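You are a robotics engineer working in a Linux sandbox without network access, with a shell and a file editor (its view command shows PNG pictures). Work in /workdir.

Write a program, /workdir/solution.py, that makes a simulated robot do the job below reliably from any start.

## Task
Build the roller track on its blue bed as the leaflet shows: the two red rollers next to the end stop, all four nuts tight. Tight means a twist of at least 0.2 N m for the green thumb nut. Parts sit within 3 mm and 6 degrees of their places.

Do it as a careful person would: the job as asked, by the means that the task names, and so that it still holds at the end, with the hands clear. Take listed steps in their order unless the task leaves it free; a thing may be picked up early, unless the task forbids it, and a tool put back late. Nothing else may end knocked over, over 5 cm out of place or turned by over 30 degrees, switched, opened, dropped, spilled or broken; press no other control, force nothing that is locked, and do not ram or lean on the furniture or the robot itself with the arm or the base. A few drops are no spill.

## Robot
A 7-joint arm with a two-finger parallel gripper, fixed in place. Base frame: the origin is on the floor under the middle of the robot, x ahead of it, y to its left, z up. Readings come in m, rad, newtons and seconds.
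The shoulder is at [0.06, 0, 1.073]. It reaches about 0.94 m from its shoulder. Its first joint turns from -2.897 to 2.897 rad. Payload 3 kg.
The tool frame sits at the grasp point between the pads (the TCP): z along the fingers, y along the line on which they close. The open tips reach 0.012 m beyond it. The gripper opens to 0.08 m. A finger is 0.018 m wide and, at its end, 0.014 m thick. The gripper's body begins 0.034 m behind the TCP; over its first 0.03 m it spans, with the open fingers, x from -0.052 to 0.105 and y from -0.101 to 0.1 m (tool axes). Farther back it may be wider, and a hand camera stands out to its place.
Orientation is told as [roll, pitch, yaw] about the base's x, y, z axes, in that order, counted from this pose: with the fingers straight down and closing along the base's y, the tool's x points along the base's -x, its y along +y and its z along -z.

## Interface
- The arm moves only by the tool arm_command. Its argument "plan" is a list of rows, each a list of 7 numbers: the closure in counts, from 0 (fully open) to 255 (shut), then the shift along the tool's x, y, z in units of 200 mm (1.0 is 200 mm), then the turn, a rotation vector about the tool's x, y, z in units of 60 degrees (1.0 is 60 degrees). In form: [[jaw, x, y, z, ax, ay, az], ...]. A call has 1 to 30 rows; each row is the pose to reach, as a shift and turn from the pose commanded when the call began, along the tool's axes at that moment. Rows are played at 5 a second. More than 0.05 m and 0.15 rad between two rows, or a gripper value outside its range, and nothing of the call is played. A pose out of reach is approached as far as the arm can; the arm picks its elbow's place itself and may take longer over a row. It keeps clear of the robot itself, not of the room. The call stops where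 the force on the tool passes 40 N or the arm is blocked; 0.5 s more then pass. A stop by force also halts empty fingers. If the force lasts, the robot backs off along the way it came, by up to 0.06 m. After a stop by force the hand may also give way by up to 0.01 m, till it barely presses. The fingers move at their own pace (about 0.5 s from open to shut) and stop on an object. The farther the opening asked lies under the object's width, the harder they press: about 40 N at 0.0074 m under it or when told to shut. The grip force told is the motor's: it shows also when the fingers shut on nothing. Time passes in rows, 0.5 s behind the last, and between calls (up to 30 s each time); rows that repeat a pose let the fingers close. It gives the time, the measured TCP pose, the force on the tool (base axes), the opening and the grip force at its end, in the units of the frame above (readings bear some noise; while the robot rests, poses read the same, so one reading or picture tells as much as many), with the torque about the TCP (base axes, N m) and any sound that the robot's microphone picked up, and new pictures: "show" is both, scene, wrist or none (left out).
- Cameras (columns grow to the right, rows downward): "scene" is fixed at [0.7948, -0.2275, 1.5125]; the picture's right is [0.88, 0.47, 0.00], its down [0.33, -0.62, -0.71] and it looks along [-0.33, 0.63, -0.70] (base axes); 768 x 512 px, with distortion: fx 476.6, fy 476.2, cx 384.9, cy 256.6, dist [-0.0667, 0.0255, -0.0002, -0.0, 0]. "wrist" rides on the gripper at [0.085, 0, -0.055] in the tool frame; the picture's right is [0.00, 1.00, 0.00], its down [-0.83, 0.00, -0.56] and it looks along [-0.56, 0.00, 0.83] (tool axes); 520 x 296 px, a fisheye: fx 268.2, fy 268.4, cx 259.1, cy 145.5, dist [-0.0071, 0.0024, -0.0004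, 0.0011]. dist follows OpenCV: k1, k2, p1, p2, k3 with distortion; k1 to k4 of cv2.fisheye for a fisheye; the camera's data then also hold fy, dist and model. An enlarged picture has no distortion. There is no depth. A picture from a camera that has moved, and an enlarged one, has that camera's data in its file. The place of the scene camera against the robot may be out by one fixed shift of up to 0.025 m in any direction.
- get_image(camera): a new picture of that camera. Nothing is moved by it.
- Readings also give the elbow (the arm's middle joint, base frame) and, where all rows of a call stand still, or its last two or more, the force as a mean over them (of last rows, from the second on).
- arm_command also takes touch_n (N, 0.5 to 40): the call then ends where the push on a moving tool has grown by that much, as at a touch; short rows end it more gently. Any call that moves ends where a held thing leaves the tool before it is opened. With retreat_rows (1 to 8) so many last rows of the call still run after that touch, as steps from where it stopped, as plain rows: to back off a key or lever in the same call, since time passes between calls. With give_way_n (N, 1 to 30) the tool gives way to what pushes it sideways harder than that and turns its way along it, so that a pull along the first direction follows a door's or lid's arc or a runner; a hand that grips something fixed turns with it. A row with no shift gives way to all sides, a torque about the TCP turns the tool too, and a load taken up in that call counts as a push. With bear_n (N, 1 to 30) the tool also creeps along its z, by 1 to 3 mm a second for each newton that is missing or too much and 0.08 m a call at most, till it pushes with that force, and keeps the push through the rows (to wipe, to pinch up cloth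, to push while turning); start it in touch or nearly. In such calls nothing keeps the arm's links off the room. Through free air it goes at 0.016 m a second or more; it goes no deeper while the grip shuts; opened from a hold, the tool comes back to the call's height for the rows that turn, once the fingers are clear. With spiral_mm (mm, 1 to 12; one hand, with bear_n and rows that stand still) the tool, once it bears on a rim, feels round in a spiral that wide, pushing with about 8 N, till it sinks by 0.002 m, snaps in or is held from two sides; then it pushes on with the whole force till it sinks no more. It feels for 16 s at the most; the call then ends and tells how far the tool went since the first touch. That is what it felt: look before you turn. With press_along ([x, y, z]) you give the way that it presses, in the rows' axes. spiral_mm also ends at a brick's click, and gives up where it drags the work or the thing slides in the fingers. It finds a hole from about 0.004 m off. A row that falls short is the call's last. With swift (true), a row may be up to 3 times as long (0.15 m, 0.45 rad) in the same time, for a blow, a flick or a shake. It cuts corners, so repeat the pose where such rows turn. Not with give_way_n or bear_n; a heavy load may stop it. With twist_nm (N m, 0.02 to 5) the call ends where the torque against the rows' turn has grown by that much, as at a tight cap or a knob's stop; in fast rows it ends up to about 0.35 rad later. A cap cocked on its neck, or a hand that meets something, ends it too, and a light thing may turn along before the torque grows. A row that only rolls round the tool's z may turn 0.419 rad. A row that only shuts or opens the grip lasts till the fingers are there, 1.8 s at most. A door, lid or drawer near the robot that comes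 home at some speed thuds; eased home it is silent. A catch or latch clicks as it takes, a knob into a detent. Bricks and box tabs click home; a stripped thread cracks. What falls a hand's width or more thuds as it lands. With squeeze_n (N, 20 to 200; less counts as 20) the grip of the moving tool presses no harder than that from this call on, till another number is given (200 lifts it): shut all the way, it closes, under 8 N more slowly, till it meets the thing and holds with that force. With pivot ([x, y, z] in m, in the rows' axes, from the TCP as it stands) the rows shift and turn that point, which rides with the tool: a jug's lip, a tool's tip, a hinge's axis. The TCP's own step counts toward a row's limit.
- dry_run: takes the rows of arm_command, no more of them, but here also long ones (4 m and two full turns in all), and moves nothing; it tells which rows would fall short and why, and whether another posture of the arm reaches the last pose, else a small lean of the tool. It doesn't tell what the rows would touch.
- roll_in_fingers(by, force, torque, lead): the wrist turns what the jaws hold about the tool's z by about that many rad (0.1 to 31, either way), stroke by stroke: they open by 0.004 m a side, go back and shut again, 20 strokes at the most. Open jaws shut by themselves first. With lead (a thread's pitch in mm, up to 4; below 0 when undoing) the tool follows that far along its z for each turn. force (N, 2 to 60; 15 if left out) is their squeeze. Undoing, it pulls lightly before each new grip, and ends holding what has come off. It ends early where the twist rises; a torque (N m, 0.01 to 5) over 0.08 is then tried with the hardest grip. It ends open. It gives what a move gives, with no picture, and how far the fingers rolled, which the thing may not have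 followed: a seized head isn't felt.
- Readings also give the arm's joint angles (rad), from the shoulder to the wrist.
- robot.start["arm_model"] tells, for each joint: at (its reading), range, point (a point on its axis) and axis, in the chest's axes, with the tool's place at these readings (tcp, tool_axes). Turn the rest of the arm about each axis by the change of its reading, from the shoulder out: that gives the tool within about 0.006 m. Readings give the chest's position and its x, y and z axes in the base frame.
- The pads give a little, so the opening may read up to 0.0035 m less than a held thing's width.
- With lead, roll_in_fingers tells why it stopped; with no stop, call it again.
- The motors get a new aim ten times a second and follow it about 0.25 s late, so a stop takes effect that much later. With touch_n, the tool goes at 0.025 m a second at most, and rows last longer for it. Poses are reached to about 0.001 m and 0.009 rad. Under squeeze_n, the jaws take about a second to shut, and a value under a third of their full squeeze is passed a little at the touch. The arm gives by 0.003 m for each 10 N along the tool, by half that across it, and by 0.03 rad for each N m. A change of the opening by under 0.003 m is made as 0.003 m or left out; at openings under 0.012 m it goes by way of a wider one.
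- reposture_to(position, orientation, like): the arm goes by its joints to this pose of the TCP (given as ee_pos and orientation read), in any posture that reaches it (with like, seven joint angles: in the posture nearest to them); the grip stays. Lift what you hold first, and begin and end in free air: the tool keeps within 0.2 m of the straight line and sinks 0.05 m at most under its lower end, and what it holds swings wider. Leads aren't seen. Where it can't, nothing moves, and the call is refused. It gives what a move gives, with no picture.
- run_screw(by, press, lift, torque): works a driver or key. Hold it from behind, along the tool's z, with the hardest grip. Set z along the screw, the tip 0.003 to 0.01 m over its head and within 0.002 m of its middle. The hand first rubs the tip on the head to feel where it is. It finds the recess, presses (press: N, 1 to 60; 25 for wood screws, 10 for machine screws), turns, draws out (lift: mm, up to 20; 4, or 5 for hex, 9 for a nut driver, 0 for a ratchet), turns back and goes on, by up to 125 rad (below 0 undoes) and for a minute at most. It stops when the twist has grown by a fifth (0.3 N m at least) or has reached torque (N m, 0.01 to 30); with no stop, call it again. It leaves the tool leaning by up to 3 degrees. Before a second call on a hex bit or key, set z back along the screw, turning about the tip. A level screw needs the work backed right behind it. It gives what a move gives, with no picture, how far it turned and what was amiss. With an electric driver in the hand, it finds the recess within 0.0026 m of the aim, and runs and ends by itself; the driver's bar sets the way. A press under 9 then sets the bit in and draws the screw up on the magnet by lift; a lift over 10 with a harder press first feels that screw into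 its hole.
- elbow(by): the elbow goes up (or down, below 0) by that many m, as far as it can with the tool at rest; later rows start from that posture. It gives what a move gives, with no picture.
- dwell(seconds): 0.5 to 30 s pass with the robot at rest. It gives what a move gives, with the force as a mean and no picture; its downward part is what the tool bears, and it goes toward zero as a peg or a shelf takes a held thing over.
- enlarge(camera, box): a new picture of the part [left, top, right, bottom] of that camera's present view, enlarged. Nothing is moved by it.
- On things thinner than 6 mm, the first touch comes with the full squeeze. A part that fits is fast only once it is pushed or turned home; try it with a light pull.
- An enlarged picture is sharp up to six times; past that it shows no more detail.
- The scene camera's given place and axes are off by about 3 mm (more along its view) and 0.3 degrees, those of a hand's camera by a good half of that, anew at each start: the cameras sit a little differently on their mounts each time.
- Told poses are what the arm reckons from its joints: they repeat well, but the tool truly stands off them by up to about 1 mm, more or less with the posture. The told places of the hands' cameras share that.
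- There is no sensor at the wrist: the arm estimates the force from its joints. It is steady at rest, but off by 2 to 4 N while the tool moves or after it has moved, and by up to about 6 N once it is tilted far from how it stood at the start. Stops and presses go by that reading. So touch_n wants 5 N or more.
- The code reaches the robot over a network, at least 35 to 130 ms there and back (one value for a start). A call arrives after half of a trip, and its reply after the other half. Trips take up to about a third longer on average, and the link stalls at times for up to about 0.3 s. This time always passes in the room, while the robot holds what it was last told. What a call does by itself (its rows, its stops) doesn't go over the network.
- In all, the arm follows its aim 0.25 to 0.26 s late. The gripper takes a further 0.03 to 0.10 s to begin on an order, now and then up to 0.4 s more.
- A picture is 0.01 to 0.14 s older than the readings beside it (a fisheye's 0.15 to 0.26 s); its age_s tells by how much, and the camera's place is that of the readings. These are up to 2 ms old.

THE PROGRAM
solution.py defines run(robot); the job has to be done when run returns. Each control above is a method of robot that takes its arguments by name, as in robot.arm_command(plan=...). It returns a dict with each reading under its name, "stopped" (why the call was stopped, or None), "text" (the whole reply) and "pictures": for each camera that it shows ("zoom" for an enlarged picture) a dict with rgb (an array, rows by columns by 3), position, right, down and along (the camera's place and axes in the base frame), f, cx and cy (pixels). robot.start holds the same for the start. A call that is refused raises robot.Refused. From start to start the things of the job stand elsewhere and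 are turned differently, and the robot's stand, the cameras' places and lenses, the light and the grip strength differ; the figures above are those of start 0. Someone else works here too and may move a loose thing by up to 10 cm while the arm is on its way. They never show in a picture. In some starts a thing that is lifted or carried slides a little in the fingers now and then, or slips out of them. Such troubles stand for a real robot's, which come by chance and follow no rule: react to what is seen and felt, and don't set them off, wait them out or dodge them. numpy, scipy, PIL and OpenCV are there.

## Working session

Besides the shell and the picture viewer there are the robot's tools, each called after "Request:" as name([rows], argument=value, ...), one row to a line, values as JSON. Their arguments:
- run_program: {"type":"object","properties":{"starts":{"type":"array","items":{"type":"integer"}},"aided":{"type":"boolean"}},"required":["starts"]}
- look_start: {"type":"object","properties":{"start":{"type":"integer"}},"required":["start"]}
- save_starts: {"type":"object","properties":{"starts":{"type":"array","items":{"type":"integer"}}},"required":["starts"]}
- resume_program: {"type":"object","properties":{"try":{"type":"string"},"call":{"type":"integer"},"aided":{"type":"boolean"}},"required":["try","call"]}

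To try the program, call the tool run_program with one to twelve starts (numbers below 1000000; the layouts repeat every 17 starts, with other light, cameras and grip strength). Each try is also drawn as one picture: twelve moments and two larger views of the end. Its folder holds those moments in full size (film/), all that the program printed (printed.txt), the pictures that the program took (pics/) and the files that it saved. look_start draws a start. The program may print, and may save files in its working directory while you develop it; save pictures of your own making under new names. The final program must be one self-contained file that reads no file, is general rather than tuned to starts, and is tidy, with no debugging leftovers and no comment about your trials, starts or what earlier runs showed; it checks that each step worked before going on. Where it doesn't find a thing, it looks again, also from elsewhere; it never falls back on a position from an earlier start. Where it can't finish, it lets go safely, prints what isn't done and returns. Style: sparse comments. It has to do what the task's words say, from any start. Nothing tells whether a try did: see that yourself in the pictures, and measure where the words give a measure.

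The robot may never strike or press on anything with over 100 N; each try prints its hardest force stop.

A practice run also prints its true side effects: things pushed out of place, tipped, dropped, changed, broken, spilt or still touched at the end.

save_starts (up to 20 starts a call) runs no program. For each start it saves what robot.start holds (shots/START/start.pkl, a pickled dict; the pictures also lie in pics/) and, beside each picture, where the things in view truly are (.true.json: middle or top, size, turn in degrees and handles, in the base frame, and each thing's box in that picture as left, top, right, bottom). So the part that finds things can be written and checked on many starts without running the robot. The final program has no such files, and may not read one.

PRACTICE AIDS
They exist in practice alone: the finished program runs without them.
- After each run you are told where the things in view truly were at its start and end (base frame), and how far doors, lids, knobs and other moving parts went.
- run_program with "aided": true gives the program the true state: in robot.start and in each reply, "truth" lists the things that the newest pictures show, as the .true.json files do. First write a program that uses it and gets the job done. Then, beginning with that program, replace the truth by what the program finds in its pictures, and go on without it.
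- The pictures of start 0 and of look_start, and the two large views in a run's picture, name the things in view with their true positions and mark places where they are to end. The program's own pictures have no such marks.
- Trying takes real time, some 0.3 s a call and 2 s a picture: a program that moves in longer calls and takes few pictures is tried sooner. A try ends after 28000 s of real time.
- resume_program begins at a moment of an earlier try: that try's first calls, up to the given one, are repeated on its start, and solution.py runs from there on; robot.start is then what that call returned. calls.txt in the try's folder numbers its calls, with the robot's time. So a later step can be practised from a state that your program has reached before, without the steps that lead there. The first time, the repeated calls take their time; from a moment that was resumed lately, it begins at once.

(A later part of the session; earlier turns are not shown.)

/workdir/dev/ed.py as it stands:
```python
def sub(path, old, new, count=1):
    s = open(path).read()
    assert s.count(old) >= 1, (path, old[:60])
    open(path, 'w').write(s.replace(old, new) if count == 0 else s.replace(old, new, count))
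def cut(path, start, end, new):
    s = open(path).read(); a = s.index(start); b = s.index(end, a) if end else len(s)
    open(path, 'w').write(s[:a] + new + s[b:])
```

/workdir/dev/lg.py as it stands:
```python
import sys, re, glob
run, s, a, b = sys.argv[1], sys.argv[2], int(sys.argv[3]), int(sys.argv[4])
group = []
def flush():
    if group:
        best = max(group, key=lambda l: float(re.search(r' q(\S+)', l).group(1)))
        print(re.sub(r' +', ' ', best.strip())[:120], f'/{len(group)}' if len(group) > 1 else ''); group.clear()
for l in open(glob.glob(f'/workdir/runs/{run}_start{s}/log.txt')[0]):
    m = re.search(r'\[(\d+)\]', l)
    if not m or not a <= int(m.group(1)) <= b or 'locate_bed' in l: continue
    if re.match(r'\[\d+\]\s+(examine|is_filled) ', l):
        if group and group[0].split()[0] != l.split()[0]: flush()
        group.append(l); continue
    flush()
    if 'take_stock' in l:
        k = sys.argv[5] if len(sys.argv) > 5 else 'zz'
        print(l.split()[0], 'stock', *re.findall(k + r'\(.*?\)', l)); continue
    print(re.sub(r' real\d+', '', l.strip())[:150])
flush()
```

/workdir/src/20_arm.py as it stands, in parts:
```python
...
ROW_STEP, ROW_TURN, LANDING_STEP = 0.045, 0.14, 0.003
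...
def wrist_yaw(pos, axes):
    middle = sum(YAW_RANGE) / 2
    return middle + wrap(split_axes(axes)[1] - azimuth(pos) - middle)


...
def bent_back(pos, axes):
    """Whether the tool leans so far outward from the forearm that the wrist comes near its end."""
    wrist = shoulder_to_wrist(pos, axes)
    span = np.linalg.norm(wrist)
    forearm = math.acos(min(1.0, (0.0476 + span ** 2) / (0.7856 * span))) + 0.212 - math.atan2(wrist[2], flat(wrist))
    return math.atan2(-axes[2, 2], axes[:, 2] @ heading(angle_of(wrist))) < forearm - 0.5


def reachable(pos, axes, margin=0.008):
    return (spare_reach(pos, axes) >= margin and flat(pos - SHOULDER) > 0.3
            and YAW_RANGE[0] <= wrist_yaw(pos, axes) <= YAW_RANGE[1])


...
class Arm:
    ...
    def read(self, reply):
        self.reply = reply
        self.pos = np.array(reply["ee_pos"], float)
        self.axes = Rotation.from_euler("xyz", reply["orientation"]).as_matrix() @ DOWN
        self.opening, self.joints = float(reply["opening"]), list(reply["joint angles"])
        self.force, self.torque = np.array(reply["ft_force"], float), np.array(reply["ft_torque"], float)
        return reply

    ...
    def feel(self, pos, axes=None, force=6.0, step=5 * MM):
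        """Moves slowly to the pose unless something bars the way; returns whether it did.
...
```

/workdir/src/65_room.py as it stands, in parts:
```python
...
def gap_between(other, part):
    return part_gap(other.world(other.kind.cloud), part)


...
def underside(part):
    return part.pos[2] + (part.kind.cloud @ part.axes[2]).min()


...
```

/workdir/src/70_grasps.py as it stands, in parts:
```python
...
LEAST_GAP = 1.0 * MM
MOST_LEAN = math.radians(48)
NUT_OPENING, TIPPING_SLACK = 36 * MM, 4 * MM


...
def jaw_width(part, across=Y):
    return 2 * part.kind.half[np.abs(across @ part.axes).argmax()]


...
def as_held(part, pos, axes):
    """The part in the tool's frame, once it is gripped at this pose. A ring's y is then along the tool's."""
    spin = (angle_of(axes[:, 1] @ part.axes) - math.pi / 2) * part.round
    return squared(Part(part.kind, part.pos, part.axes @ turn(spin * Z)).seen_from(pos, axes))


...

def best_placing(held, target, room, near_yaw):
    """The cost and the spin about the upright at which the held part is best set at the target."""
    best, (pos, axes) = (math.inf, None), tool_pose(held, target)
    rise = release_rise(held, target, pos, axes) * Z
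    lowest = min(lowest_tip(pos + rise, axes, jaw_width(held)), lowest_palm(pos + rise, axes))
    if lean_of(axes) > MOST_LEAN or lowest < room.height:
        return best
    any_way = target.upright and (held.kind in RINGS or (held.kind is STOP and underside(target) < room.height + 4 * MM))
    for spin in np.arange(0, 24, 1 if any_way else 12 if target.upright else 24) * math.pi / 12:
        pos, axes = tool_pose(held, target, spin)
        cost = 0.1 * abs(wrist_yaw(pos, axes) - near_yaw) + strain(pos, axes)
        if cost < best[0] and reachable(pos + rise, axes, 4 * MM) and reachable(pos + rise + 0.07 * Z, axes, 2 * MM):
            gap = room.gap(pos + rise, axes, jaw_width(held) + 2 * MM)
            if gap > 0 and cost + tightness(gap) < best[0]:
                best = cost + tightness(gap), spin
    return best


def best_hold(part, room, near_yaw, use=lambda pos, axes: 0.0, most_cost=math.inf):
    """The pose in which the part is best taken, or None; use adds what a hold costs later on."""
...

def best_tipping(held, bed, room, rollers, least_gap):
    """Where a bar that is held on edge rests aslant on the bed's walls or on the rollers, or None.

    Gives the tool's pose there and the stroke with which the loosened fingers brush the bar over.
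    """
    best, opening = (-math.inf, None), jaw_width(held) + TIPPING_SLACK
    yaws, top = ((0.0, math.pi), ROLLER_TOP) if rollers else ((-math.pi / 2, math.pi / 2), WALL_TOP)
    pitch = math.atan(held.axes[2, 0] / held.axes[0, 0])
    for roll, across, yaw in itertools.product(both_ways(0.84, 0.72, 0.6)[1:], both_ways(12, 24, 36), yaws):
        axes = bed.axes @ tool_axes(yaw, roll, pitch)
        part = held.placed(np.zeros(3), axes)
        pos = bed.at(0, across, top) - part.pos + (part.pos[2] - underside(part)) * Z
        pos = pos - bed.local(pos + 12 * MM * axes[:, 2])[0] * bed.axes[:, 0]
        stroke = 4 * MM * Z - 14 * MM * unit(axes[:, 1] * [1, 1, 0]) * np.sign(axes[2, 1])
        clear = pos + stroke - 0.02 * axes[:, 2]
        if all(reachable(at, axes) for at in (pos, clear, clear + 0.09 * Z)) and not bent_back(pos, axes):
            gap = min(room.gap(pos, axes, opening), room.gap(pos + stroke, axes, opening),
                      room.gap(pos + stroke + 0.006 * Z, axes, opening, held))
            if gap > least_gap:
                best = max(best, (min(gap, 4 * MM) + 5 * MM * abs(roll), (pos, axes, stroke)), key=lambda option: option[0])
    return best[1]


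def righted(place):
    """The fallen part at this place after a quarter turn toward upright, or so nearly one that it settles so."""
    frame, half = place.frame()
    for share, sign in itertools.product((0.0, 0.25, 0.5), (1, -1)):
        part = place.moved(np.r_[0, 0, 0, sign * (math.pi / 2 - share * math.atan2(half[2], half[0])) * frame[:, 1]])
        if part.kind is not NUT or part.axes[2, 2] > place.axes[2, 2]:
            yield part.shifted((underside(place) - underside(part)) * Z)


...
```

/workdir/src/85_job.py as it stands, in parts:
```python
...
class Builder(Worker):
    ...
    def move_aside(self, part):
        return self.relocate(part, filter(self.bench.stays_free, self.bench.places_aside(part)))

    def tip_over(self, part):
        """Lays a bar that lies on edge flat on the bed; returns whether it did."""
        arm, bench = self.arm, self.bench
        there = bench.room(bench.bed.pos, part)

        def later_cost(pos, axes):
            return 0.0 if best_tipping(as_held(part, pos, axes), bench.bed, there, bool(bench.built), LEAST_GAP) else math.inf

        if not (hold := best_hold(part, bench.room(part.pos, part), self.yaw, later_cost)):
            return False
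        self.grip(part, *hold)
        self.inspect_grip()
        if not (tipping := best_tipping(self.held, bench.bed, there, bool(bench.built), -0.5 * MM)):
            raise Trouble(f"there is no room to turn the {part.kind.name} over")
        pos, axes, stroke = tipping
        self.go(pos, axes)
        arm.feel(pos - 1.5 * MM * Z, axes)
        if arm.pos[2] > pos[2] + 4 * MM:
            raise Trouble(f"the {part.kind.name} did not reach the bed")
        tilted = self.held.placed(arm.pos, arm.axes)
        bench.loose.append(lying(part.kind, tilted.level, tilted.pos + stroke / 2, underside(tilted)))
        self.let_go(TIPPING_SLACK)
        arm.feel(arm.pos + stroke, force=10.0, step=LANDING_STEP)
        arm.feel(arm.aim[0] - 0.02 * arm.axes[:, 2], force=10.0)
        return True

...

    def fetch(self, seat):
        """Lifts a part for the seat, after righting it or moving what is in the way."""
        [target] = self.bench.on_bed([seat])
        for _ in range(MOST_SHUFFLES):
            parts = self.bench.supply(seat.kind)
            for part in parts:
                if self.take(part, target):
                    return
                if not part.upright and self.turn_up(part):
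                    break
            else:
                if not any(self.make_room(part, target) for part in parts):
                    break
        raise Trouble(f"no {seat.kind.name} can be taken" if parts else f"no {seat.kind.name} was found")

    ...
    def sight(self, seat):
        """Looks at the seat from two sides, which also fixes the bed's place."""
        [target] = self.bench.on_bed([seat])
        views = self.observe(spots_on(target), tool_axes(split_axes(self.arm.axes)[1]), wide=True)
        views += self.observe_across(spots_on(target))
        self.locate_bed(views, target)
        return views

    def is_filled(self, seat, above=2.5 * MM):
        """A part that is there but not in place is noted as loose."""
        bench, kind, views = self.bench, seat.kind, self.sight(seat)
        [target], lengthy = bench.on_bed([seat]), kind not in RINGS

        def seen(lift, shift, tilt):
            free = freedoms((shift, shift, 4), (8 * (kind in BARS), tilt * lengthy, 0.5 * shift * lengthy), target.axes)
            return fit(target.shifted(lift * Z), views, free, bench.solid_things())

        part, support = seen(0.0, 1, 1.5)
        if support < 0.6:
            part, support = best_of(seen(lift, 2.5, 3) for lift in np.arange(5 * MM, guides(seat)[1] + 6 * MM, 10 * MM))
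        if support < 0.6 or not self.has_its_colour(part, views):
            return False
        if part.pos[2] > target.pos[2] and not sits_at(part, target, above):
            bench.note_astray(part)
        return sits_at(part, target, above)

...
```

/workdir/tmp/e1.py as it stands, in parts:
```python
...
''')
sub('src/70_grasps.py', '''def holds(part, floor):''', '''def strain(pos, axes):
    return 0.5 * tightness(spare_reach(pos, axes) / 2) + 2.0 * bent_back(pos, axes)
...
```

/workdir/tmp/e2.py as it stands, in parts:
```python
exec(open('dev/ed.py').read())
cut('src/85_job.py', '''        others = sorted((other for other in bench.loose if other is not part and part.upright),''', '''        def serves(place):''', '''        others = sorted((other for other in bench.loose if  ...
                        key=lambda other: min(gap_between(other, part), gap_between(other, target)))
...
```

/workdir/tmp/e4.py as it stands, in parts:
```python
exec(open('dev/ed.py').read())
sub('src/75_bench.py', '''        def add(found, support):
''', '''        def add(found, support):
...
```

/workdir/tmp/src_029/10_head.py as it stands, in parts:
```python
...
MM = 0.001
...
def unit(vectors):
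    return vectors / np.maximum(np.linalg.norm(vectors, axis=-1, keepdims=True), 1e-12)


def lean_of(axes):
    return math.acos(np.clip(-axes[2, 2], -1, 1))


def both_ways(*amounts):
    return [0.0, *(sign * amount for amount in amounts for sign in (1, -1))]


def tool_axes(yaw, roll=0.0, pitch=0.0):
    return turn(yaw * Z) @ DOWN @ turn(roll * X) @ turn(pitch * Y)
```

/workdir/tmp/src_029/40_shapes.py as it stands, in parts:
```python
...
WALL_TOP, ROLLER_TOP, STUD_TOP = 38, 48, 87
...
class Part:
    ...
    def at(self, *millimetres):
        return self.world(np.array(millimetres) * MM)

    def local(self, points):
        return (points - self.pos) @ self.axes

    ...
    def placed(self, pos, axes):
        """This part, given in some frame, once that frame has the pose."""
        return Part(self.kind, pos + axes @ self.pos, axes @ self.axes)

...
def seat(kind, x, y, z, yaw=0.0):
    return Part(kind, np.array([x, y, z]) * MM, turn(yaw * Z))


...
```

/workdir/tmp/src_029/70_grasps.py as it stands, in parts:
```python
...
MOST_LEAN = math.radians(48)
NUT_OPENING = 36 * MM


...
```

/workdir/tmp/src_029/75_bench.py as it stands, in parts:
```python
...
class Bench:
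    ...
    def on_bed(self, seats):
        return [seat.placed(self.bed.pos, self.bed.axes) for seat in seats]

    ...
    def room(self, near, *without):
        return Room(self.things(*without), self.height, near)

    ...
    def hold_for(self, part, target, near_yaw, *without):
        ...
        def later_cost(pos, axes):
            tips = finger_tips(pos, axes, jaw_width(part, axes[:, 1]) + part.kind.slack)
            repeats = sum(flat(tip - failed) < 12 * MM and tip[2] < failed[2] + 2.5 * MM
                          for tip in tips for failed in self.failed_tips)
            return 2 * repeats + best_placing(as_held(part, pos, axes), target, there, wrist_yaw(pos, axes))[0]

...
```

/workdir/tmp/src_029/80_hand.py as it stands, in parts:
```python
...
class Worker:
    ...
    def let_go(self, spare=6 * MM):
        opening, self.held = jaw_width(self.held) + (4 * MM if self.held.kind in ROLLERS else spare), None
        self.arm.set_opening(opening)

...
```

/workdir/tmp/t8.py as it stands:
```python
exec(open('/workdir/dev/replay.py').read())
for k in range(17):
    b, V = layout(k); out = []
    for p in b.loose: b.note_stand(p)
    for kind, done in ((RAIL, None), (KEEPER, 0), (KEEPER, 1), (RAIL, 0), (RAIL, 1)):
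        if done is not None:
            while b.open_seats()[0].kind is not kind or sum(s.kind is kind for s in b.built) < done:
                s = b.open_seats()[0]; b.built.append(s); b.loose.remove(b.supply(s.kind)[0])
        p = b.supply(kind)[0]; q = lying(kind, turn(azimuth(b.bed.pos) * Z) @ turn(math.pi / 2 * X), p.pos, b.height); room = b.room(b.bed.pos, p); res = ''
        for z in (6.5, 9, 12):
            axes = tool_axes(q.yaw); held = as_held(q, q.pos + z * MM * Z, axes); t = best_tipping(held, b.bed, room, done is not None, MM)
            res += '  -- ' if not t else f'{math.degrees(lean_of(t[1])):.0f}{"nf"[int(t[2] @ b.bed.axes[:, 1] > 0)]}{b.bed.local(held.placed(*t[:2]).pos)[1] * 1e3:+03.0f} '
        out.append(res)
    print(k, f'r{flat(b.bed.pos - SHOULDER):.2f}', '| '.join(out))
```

Request:
run_program(starts=[486,476,488,489], aided=true)

```text
start 486: the program ran to its end; ended at 5040 s after 1985 calls; force stops 0; side effects: none; picture: runs/030_start486/film.png
truly, at the start (base frame, m): track bed middle [0.438, 0.438, 0.783], turned -45.0 degrees; steel roller middle [0.121, 0.538, 0.764], turned -132.0 degrees; steel roller middle [0.308, 0.747, 0.764], turned -132.0 degrees; steel roller middle [0.196, 0.621, 0.764], turned -132.0 degrees; steel roller middle [0.233, 0.663, 0.764], turned -132.0 degrees; red brake roller middle [0.158, 0.58, 0.764], turned -132.0 degrees; red brake roller middle [0.27, 0.705, 0.764], turned -132.0 degrees; keeper bar middle [0.238, 0.301, 0.753], turned -47.0 degrees; yellow guide rail middle [0.288, 0.349, 0.756], turned -47.0 degrees; keeper bar middle [0.263, 0.325, 0.753], turned -47.0 degrees; yellow guide rail middle [0.366, 0.353, 0.747], turned -46.0 degrees; short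 spacer middle [0.683, 0.056, 0.749], turned -107.0 degrees; short spacer middle [0.546, 0.127, 0.749], turned -65.0 degrees; short spacer middle [0.549, 0.009, 0.749], turned 173.0 degrees; short spacer middle [0.829, 0.184, 0.749], turned 144.0 degrees; end stop middle [0.703, 0.003, 0.77], turned -54.0 degrees
truly, at the end (base frame, m): track bed middle [0.438, 0.438, 0.783], turned -45.0 degrees; steel roller middle [0.346, 0.533, 0.773], turned 135.0 degrees; steel roller middle [0.122, 0.543, 0.764], turned -132.0 degrees; steel roller middle [0.378, 0.5, 0.773], turned 134.0 degrees; steel roller middle [0.411, 0.466, 0.773], turned 134.0 degrees; red brake roller middle [0.16, 0.584, 0.764], turned -131.0 degrees; red brake roller middle [0.272, 0.708, 0.764], turned -132.0 degrees; keeper bar middle [0.238, 0.301, 0.753], turned -47.0 degrees; yellow guide rail middle [0.288, 0.349, 0.756], turned -47.0 degrees; keeper bar middle [0.263, 0.325, 0.753], turned -47.0 degrees; yellow guide rail middle [0.457, 0.449, 0.782], turned -135.0 degrees; short spacer middle [0.683, 0.056, 0.749], turned -107.0 degrees; short spacer middle [0.546, 0.127, 0.749], turned -65.0 degrees; short spacer middle [0.549, 0.009, 0.749], turned 173.0 degrees; short spacer middle [0.829, 0.184, 0.749], turned 144.0 degrees; end stop middle [0.703, 0.003, 0.77], turned -54.0 degrees
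Setback: there is no room to set the guide rail down.
Setback: the steel roller did not go into its place.
Setback: the steel roller did not go into its place.
Setback: the steel roller did not go into its place.
Setback: the steel roller did not go into its place.
Setback: the steel roller did not go into its place.
Setback: the steel roller did not go into its place.
Setback: the steel roller did not go into its place.
Setback: the steel roller did not go into its place.
Setback: the steel roller did not go into its place.
Setback: the steel roller did not go into its place.
Setback: the steel roller did not go into its place.
Setback: the steel roller did not go into its place.
Setback: the steel roller did not go into its place.
Setback: the steel roller did not go into its place.
Setback: the steel roller did not go into its place.
Setback: the steel roller did not go into its place.
Setback: the steel roller did not go into its place.
Setback: the steel roller did not go into its place.
Setback: the steel roller did not go into its place.
Setback: the steel roller did not go into its place.
Setback: the steel roller did not go into its place.
Setback: the steel roller did not go into its place.
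Setback: the steel roller did not go into its place.
Setback: the steel roller did not go into its place.
Setback: the steel roller did not go into its place.
Not done: 1 x steel roller, 2 x red roller, 2 x keeper bar, 4 x spacer, 2 x guide rail, 4 x thumb nut, 1 x end stop

start 476: the program ran to its end; ended at 1482 s after 568 calls; force stops 0; side effects: none; picture: runs/030_start476/film.png
truly, at the start (base frame, m): track bed middle [0.519, 0.534, 0.783], turned -52.0 degrees; steel roller middle [0.166, 0.627, 0.764], turned -131.0 degrees; steel roller middle [0.351, 0.837, 0.764], turned -131.0 degrees; steel roller middle [0.24, 0.711, 0.764], turned -131.0 degrees; steel roller middle [0.277, 0.753, 0.764], turned -131.0 degrees; red brake roller middle [0.203, 0.669, 0.764], turned -131.0 degrees; red brake roller middle [0.314, 0.795, 0.764], turned -131.0 degrees; keeper bar middle [0.342, 0.365, 0.753], turned -50.0 degrees; yellow guide rail middle [0.396, 0.409, 0.756], turned -50.0 degrees; keeper bar middle [0.369, 0.387, 0.753], turned -50.0 degrees; yellow guide rail middle [0.424, 0.432, 0.756], turned -50.0 degrees; short spacer middle [0.571, 0.161, 0.749], turned 46.0 degrees; short spacer middle [0.783, 0.141, 0.749], turned 177.0 degrees; short spacer middle [0.526, 0.165, 0.749], turned 42.0 degrees; short spacer middle [0.797, 0.445, 0.749], turned -49.0 degrees; end stop middle [0.636, 0.228, 0.77], turned 33.0 degrees
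truly, at the end (base frame, m): track bed middle [0.519, 0.534, 0.783], turned -52.0 degrees; steel roller middle [0.438, 0.638, 0.773], turned 128.0 degrees; steel roller middle [0.524, 0.529, 0.773], turned 129.0 degrees; steel roller middle [0.467, 0.602, 0.773], turned 128.0 degrees; steel roller middle [0.495, 0.566, 0.773], turned 128.0 degrees; red brake roller middle [0.581, 0.458, 0.773], turned 128.0 degrees; red brake roller middle [0.552, 0.493, 0.773], turned 128.0 degrees; keeper bar middle [0.342, 0.365, 0.753], turned -50.0 degrees; yellow guide rail middle [0.511, 0.548, 0.793], turned -50.0 degrees; keeper bar middle [0.369, 0.387, 0.753], turned -50.0 degrees; yellow guide rail middle [0.424, 0.432, 0.756], turned -50.0 degrees; short spacer middle [0.571, 0.161, 0.749], turned 46.0 degrees; short spacer middle [0.783, 0.141, 0.749], turned 177.0 degrees; short spacer middle [0.526, 0.165, 0.749], turned 42.0 degrees; short spacer middle [0.797, 0.445, 0.749], turned -49.0 degrees; end stop middle [0.636, 0.228, 0.77], turned 33.0 degrees
Setback: there is no room to set the guide rail down.
The track is built.

start 488: the program ran to its end; ended at 1195 s after 489 calls; force stops 0; side effects: none; picture: runs/030_start488/film.png
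truly, at the start (base frame, m): track bed middle [0.403, 0.449, 0.783], turned -39.0 degrees; steel roller middle [0.101, 0.61, 0.764], turned -135.0 degrees; steel roller middle [0.297, 0.81, 0.764], turned -135.0 degrees; steel roller middle [0.179, 0.69, 0.764], turned -135.0 degrees; steel roller middle [0.219, 0.73, 0.764], turned -135.0 degrees; red brake roller middle [0.14, 0.65, 0.764], turned -135.0 degrees; red brake roller middle [0.258, 0.77, 0.764], turned -135.0 degrees; keeper bar middle [0.243, 0.267, 0.753], turned -42.0 degrees; yellow guide rail middle [0.289, 0.319, 0.756], turned -42.0 degrees; keeper bar middle [0.266, 0.293, 0.753], turned -42.0 degrees; yellow guide rail middle [0.313, 0.346, 0.756], turned -42.0 degrees; short spacer middle [0.589, -0.032, 0.749], turned 118.0 degrees; short spacer middle [0.766, 0.178, 0.749], turned -12.0 degrees; short spacer middle [0.72, 0.067, 0.749], turned -1.0 degrees; short spacer middle [0.5, 0.217, 0.749], turned -146.0 degrees; end stop middle [0.626, 0.075, 0.77], turned -92.0 degrees
truly, at the end (base frame, m): track bed middle [0.403, 0.449, 0.783], turned -39.0 degrees; steel roller middle [0.301, 0.532, 0.773], turned 141.0 degrees; steel roller middle [0.409, 0.446, 0.773], turned 141.0 degrees; steel roller middle [0.337, 0.503, 0.773], turned 142.0 degrees; steel roller middle [0.373, 0.475, 0.773], turned 141.0 degrees; red brake roller middle [0.445, 0.417, 0.773], turned 141.0 degrees; red brake roller middle [0.481, 0.388, 0.773], turned 141.0 degrees; keeper bar middle [0.243, 0.267, 0.753], turned -42.0 degrees; yellow guide rail middle [0.37, 0.473, 0.793], turned -36.0 degrees; keeper bar middle [0.266, 0.293, 0.753], turned -42.0 degrees; yellow guide rail middle [0.313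, 0.346, 0.756], turned -42.0 degrees; short spacer middle [0.589, -0.032, 0.749], turned 118.0 degrees; short spacer middle [0.766, 0.178, 0.749], turned -12.0 degrees; short spacer middle [0.72, 0.067, 0.749], turned -1.0 degrees; short spacer middle [0.5, 0.217, 0.749], turned -146.0 degrees; end stop middle [0.626, 0.075, 0.77], turned -92.0 degrees
The track is built.

start 489: the program ran to its end; ended at 1546 s after 612 calls; force stops 0; side effects: none; picture: runs/030_start489/film.png
truly, at the start (base frame, m): track bed middle [0.395, 0.513, 0.783], turned 141.0 degrees; steel roller middle [0.021, 0.571, 0.764], turned -130.0 degrees; steel roller middle [0.201, 0.785, 0.764], turned -130.0 degrees; steel roller middle [0.093, 0.657, 0.764], turned -130.0 degrees; steel roller middle [0.129, 0.7, 0.764], turned -130.0 degrees; red brake roller middle [0.057, 0.614, 0.764], turned -130.0 degrees; red brake roller middle [0.165, 0.742, 0.764], turned -130.0 degrees; keeper bar middle [0.217, 0.351, 0.753], turned -45.0 degrees; yellow guide rail middle [0.267, 0.4, 0.756], turned -45.0 degrees; keeper bar middle [0.242, 0.375, 0.753], turned -45.0 degrees; yellow guide rail middle [0.381, 0.34, 0.754], turned -51.0 degrees; short spacer middle [0.369, 0.214, 0.749], turned 14.0 degrees; short spacer middle [0.727, 0.417, 0.749], turned -21.0 degrees; short spacer middle [0.636, 0.345, 0.749], turned 4.0 degrees; short spacer middle [0.693, 0.382, 0.749], turned 176.0 degrees; end stop middle [0.526, 0.131, 0.77], turned -16.0 degrees
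truly, at the end (base frame, m): track bed middle [0.395, 0.513, 0.783], turned 141.0 degrees; steel roller middle [0.499, 0.432, 0.773], turned 141.0 degrees; steel roller middle [0.391, 0.518, 0.773], turned 141.0 degrees; steel roller middle [0.462, 0.46, 0.773], turned 141.0 degrees; steel roller middle [0.426, 0.489, 0.773], turned 141.0 degrees; red brake roller middle [0.354, 0.546, 0.773], turned 141.0 degrees; red brake roller middle [0.317, 0.575, 0.773], turned 141.0 degrees; keeper bar middle [0.217, 0.351, 0.753], turned -45.0 degrees; yellow guide rail middle [0.267, 0.4, 0.756], turned -45.0 degrees; keeper bar middle [0.242, 0.375, 0.753], turned -45.0 degrees; yellow guide rail middle [0.407, 0.503, 0.793], turned -41.0 degrees; short spacer middle [0.369, 0.214, 0.749], turned 14.0 degrees; short spacer middle [0.727, 0.417, 0.749], turned -21.0 degrees; short spacer middle [0.636, 0.345, 0.749], turned 4.0 degrees; short spacer middle [0.693, 0.382, 0.749], turned 176.0 degrees; end stop middle [0.526, 0.131, 0.77], turned -16.0 degrees
Setback: there is no room to set the guide rail down.
Setback: there is no room to set the guide rail down.
The track is built.
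```

```bash
cd /workdir; for s in 486 476 488 489; do echo == $s; grep -h "TIP\|move_aside\|no room\|  !" runs/030_start$s/log.txt | cut -c1-120 | head -20; done
```

```text
== 486
[73] TIP bare edge True lean41 [('(-4 0 3)', 140)]
[98] TIP bare flat True lean41 []
[123] TIP bare flat True lean41 [('(2 -0 -1)', 0)]
[148] TIP bare flat True lean41 [('(12 -1 -3)', 139)]
[159] move_aside guide rail (443 434 783) real491
[175] TROUBLE there is no room to set the guide rail down
[220] move_aside guide rail (436 442 784) real646
== 476
[68] TIP bare flat True lean41 []
   ! [69]  heard: thud
[93] TIP bare flat True lean41 []
[118] TIP bare flat True lean41 []
[143] TIP bare flat True lean41 []
[166] move_aside guide rail (513 542 784) real526
[183] TROUBLE there is no room to set the guide rail down
[218] move_aside guide rail (510 538 784) real661
[329] move_aside red roller (314 795 764) real882
[440] TIP rollers flat True lean34 [('(-1 4 0)', 180)]
[465] TIP rollers flat True lean34 [('(0 9 0)', 180)]
[490] TIP rollers flat True lean34 [('(0 8 0)', 180)]
[515] TIP rollers flat True lean34 [('(0 7 0)', 180)]
[541] TIP rollers flat True lean35 [('(0 9 0)', 180)]
[567] TIP rollers flat True lean34 [('(0 9 0)', 180)]
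== 488
[71] TIP bare flat True lean34 []
[96] TIP bare edge True lean35 []
[121] TIP bare edge True lean41 [('(-1 -1 -1)', 0)]
[147] TIP bare flat True lean34 [('(-1 -2 -0)', 0)]
[157] move_aside guide rail (373 458 785) real463
[358] TIP rollers flat True lean35 []
[385] TIP rollers flat True lean34 [('(1 -13 -0)', 0)]
[412] TIP rollers flat True lean34 [('(1 10 -1)', 0)]
[437] TIP rollers flat True lean34 [('(1 8 -1)', 0)]
[463] TIP rollers flat True lean34 [('(-0 -13 -0)', 0)]
[488] TIP rollers flat True lean34 [('(0 4 -1)', 0)]
== 489
[99] TIP bare flat True lean41 [('(8 -1 -0)', 47)]
[124] TIP bare edge True lean41 [('(9 0 -1)', 49)]
[149] TIP bare edge True lean41 [('(10 3 2)', 0)]
[174] TIP bare flat True lean41 [('(1 0 1)', 0)]
[184] move_aside guide rail (395 511 783) real562
[198] TROUBLE there is no room to set the guide rail down
[230] move_aside guide rail (395 510 783) real678
[244] TROUBLE there is no room to set the guide rail down
[276] move_aside guide rail (395 511 783) real792
[483] TIP rollers flat True lean34 [('(-0 -16 2)', 0)]
[508] TIP rollers flat True lean34 [('(1 -8 3)', 90)]
[535] TIP rollers edge True lean34 [('(-0 -5 2)', 0)]
[559] TIP rollers flat True lean34 [('(-0 7 1)', 0)]
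[584] TIP rollers flat True lean34 [('(0 -15 1)', 0)]
[611] TIP rollers flat True lean35 [('(-0 -7 2)', 0)]
```

```bash
cd /workdir && python3 dev/lg.py 030 486 148 260 gu | cut -c1-140; sed -n '/^159 /,/^178 /p' runs/030_start486/moves.txt | grep -v '^##' | cut -c1-130; echo; python3 dev/lg.py 030 489 174 300 gu | cut -c1-140
```

```text
[148] TIP bare flat True lean41 [('(12 -1 -3)', 139)]
[155] examine guide z17 q0.49 d(-8.9 -4.8 0.3) r(0.0 0.7 -0.6) E(-8.0 6.8 -25.1) /4
[159] examine guide z43 q0.91 d(-0.3 0.2 -0.4) r(1.7 0.1 0.0) E(0.5 0.2 1.0) /7
[159] move_aside guide rail (443 434 783)
[163] examine guide z17 q0.48 d(14.0 -4.5 0.7) r(-0.0 -0.2 0.1) E(14.4 -3.8 -24.6) /4
[167] examine guide z43 q0.83 d(1.3 0.0 -0.8) r(4.4 -0.1 -0.1) E(0.4 -0.1 -0.8) /7
[175] grip lean44 yaw-0.1 held(-0.5 0.0 5.8) op13.4 grip25
[175] TROUBLE there is no room to set the guide rail down
[200] stock gu(288 349 757) gu(443 434 782)
[204] examine guide ! z18 q0.47 d(1.0 0.0 5.4) r(-0.0 -0.0 -0.1) E(1.0 -24.3 3.5) /4
[208] examine guide ! z43 q0.95 d(0.3 0.1 0.5) r(2.9 -0.1 -0.0) E(0.1 0.3 1.7) /7
[208] tip_over guide rail (443 434 783)
[214] grip lean41 yaw3.1 held(0.2 0.0 3.1) op11.5 grip24
[215]   inspect_grip guide ! z134 q0.93 d(-0.0 0.2 0.2) r(0.0 -0.0 0.2) E(0.1 -0.2 0.8)
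[220] move_aside guide rail (436 442 784)
[227] examine guide z17 q0.56 d(-2.1 -3.5 0.3) r(-0.0 -0.9 -0.5) E(-2.2 5.4 -25.0) /4
[231] examine guide ! z43 q0.91 d(0.4 0.1 0.1) r(3.6 0.3 -0.1) E(0.4 0.8 0.6) /7
[231] fill steel roller (-115 0 34)
[242] examine steel z25 q0.81 d(0.2 -0.4 0.2) r(0.0 0.0 0.2) E(0.1 0.1 0.9) /2
[248] grip lean0 yaw1.0 held(0.1 -0.0 4.0) op27.2 grip25
[250]   inspect_grip steel  z115 q0.91 d(0.1 -0.2 0.3) r(0.0 -0.6 0.0) E(-0.9 1.6 1.4)
[252] lower True off(0.4 0.1 -0.3) F(1.5 0.4 4.3)

[174] TIP bare flat True lean41 [('(1 0 1)', 0)]
[180] examine guide ! z5 q0.54 d(-6.0 -0.6 -0.5) r(0.0 -0.6 0.7) (391.9 506.2 745.5) /4
[184] examine guide z43 q0.95 d(-0.7 -0.5 0.1) r(-1.8 -0.4 -0.3) E(-0.4 0.2 -1.5) /7
[184] move_aside guide rail (395 511 783)
[188] examine guide ! z15 q0.52 d(-5.5 -0.6 6.0) r(0.0 -0.3 0.1) E(-6.0 -28.5 5.9) /4
[192] examine guide z43 q0.91 d(-0.8 -0.3 0.3) r(-0.8 -0.4 -0.3) E(-0.4 0.1 -1.4) /7
[198] grip lean1 yaw-0.1 held(25.1 0.0 5.8) op13.2 grip39
[198] TROUBLE there is no room to set the guide rail down
[222] stock gu(266 398 756) gu(395 510 782)
[226] examine guide ! z6 q0.56 d(1.8 -0.1 5.5) r(-0.0 0.2 0.0) (400.3 508.4 746.0) /4
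[230] examine guide z43 q0.92 d(-0.1 -0.5 -0.1) r(-2.3 0.1 0.0) E(-1.0 0.4 -1.1) /7
[230] move_aside guide rail (395 510 783)
[234] examine guide z15 q0.51 d(-9.5 1.0 0.0) r(-0.0 -0.1 0.1) (388.3 503.7 755.1) /4
[238] examine guide z43 q0.96 d(-0.1 0.0 0.1) r(1.1 -0.1 0.1) E(-1.0 0.6 -1.4) /7
[244] grip lean1 yaw-0.1 held(0.2 0.0 5.6) op13.2 grip39
[244] TROUBLE there is no room to set the guide rail down
[268] stock gu(266 398 756) gu(395 511 783)
[272] examine guide ! z6 q0.55 d(1.7 -0.2 5.5) r(0.0 0.1 -0.1) (400.6 509.2 745.9) /4
[276] examine guide z43 q0.95 d(-0.4 -0.1 -0.2) r(0.4 -0.1 -0.0) E(-0.4 0.6 -1.4) /7
[276] move_aside guide rail (395 511 783)
[280] examine guide ! z16 q0.51 d(1.5 -0.6 -0.4) r(-0.0 -0.1 -0.3) E(1.3 -28.5 -1.0) /4
[284] examine guide z43 q0.94 d(0.1 -0.2 0.4) r(-1.0 0.2 0.0) E(-0.4 0.7 -1.3) /7
[291] grip lean1 yaw-0.1 held(-0.6 -0.0 6.5) op13.2 grip39
[298] fill steel roller (-115 0 34)
```

```bash
cd /workdir && cat > tmp/e3.py <<'E'
exec(open('dev/ed.py').read())
sub('src/70_grasps.py', "NUT_OPENING, TIPPING_SLACK = 36 * MM, 4 * MM\n", "NUT_OPENING = 36 * MM\n")
cut('src/70_grasps.py', 'def best_tipping(', 'def righted(', '''def best_tipping(held, bed, room, rollers, least_gap):
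    """Where a bar that is held on edge rests aslant on the bed's walls or on the rollers, or None.

    Gives the tool's pose, the jaws' slack, and the stroke with which they brush the bar over on the rollers.
    """
    rolls, yaw, top, slack = ((0.84, 0.72, 0.6), 0.0, ROLLER_TOP, 4 * MM) if rollers else ((0.84,), -math.pi / 2, WALL_TOP, 14 * MM)
    pitch, opening = math.atan(held.axes[2, 0] / held.axes[0, 0]), jaw_width(held) + slack
    for roll in rolls:
        best = least_gap, None
        for across, spin, side in itertools.product(both_ways(12, 24, 36), (0.0, math.pi), (-1, 1)):
            axes, stroke = bed.axes @ tool_axes(yaw + spin, side * roll, pitch), np.zeros(3)
            part = held.placed(np.zeros(3), axes)
            pos = bed.at(0, across, top) - part.pos + (part.pos[2] - underside(part)) * Z
            if rollers:
                pos = pos - bed.local(pos + 12 * MM * axes[:, 2])[0] * bed.axes[:, 0]
                stroke = 4 * MM * Z - 14 * MM * unit(axes[:, 1] * [1, 1, 0]) * np.sign(axes[2, 1])
            clear = pos + stroke - 0.025 * axes[:, 2]
            if all(reachable(at, axes) for at in (pos, clear, clear + 0.09 * Z)) and not bent_back(pos, axes):
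                gap = min(room.gap(pos, axes, opening), room.gap(pos + stroke, axes, opening),
                          room.gap(pos + stroke + 0.01 * Z, axes, opening, held))
                best = max(best, (gap, (pos, axes, slack, stroke)), key=lambda option: option[0])
        if best[1]:
            return best[1]
    return None


''')
cut('src/85_job.py', '''        def later_cost(pos, axes):
            return 0.0 if best_tipping''', '''        if not (hold := best_hold(part, bench.room(part.pos, part), self.yaw, later_cost))''', '''        def later_cost(pos, axes):
            tipping = best_tipping(as_held(part, pos, axes), bench.bed, there, bool(bench.built), LEAST_GAP)
            return 50 * max(0.0, 0.72 - lean_of(tipping[1])) if tipping else math.inf

''')
sub('src/85_job.py', "pos, axes, stroke = tipping", "pos, axes, slack, stroke = tipping")
sub('src/85_job.py', '''        self.let_go(TIPPING_SLACK)
        arm.feel(arm.pos + stroke, force=10.0, step=LANDING_STEP)
        arm.feel(arm.aim[0] - 0.02 * arm.axes[:, 2], force=10.0)
''', '''        self.let_go(slack)
        if stroke.any():
            arm.feel(arm.pos + stroke, force=10.0, step=LANDING_STEP)
        arm.feel(arm.aim[0] - 0.025 * arm.axes[:, 2], force=10.0)
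''')
sub('src/70_grasps.py', "def best_placing(held, target, room, near_yaw):", "def best_placing(held, target, room, near_yaw, margin=-0.5 * MM):")
sub('src/70_grasps.py', "lowest < room.height:", "lowest < room.height + margin:")
sub('src/75_bench.py', "target, there, wrist_yaw(pos, axes))[0]", "target, there, wrist_yaw(pos, axes), 0.5 * MM)[0]")
sub('src/85_job.py', '''    def fetch(self, seat):''', '''    def clear(self, seat):
        """Moves parts of other kinds off the seat."""
        [target] = self.bench.on_bed([seat])
        for part in [part for part in self.bench.loose if part.kind is not seat.kind and gap_between(part, target) < 0]:
            self.move_aside(part)

    def fetch(self, seat):''')
sub('src/85_job.py', '''                self.sight(seat)
            self.fetch(seat)
''', '''                self.sight(seat)
            self.clear(seat)
            self.fetch(seat)
''')
E
python3 tmp/e3.py && ./build.sh && sed -i 's/t\[2\] @ b.bed/t[3] @ b.bed/' tmp/t8.py && (python3 tmp/t8.py | cut -c1-130 & python3 dev/mock.py 10 7:rail 7:keeper 12:rail 0:rail; wait); awk 'length>128{print FILENAME":"FNR": "length}' src/*.py
```

```text
2037 solution.py
0 r0.71   -- 48n+00 48n+00 |   -- 34n-24 41n+00 |   -- 34n-24 41n+00 |   -- 34n-24 41n+00 |   -- 34n-24 41n+00 
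1 r0.69   --   -- 48n+00 |   -- 34n+00 41n-12 |   -- 34n+00 41n-12 |   -- 34n+00 41n+00 |   -- 34n+00 41n+00 
2 r0.64   -- 48n+00 48n+00 | 34f-12 34n+12 41n+00 |   -- 34n+12 41n+00 |   -- 34n-24 41n+00 |   -- 34n-24 41n+00 
3 r0.63   -- 48n+00 48n+00 | 34f+00 34n+12 41n+12 | 34f+00 34n+12 41n+12 |   -- 34n+00 34f+00 |   -- 34n+00 34n+00 
4 r0.74   -- 48n+00 48n+00 |   -- 34n-12 41n+00 |   -- 34n-12 41n+00 |   -- 34n+12 41n+00 |   -- 34n+12 41n+00 
5 r0.67   -- 48n+00 48n+00 |   -- 34n+00 41n-12 |   -- 34n+00 41n-12 |   -- 34n+00 41n-12 |   -- 34n+00 41n-12 
6 r0.73   --   --   -- |   -- 34n+00 41n-12 |   -- 34n+00 41n-12 |   -- 34n-12 41n-12 |   -- 34n-12 41n-12 
7 r0.64   -- 48n+00 48n+00 | 34f-12 34n+00 41n+00 |   -- 34n+00 41n+00 |   -- 34n+00 41n-12 |   -- 34n+00 41n-12 
8 r0.62   -- 48n+00 48n+00 | 34f+00 34f-00 34n-12 | 34f+00 34f-00 34n-12 |   -- 34n-24 34f+00 |   -- 34n-24 34n-24 
9 r0.65   -- 48n+00 48n+00 |   -- 34n+12 41n+00 |   -- 34n+12 41n+00 |   -- 34n+00 41n+00 |   -- 34n+00 41n+00 
10 r0.58   -- 48n+00 48n+00 | 34f-12 41f+24 41f+00 | 34f+24 41f+24 41f+00 |   -- 34n+00 41f+00 |   -- 34n+00 34n-24 
11 r0.70   --   -- 48n+00 |   -- 34n+00 41n-36 |   -- 34n+00 41n-36 |   -- 34n+00 41n+00 |   -- 34n+00 41n+00 
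12 r0.57   --   --   -- | 34f+00 34n+00 41f-12 | 34f+00 34n+00 34n+00 |   -- 34n-12 34f-12 |   -- 34n-12 34n+00 
13 r0.61   -- 48n+00 48n+00 | 34f+00 34f+00 41n+12 | 34f+00 34f+00 34n-12 |   -- 34n+12 34f+24 |   -- 34f-12 34f+24 
14 r0.62   -- 48n+00 48n+00 | 34f+12 34n+12 34n-12 | 34f+12 34n+12 34n-12 |   -- 34n-24 34f+00 |   -- 34n-24 34n-24 
15 r0.58   -- 48n+00 48n+00 | 34f+00 41f+00 41f+00 | 34f+00 41f+00 41f+00 |   -- 34n+12 41f+00 |   -- 34n+12 34n+12 
16 r0.67   --   --   -- |   -- 34n-12 41n+00 |   -- 34n-12 41n+00 |   -- 34n+00 41n+00 |   -- 34n+00 41n+00 
10  19 calls601 reach13 ASIDE-gui 127s
7 rail 19 calls285 reach11 gui:L20g5.5 turn_up=True/13s gui:L0g2.3 thu:L20g21.3 27s
7 keeper 19 calls429 reach11 turn_up=True/3s kee:L0g2.1 thu:L20g21.3 60s
12 rail 19 calls293 reach120 gui:L20g5.3 turn_up=True/40s gui:L0g2.3 58s
0 rail 19 calls290 reach5 gui:L20g5.0 turn_up=True/25s gui:L0g2.3 39s
src/50_fit.py:66: 133
src/50_fit.py:69: 132
src/70_grasps.py:28: 131
src/70_grasps.py:137: 132
src/75_bench.py:74: 132
src/75_bench.py:150: 140
src/80_hand.py:100: 129
src/85_job.py:152: 129
```

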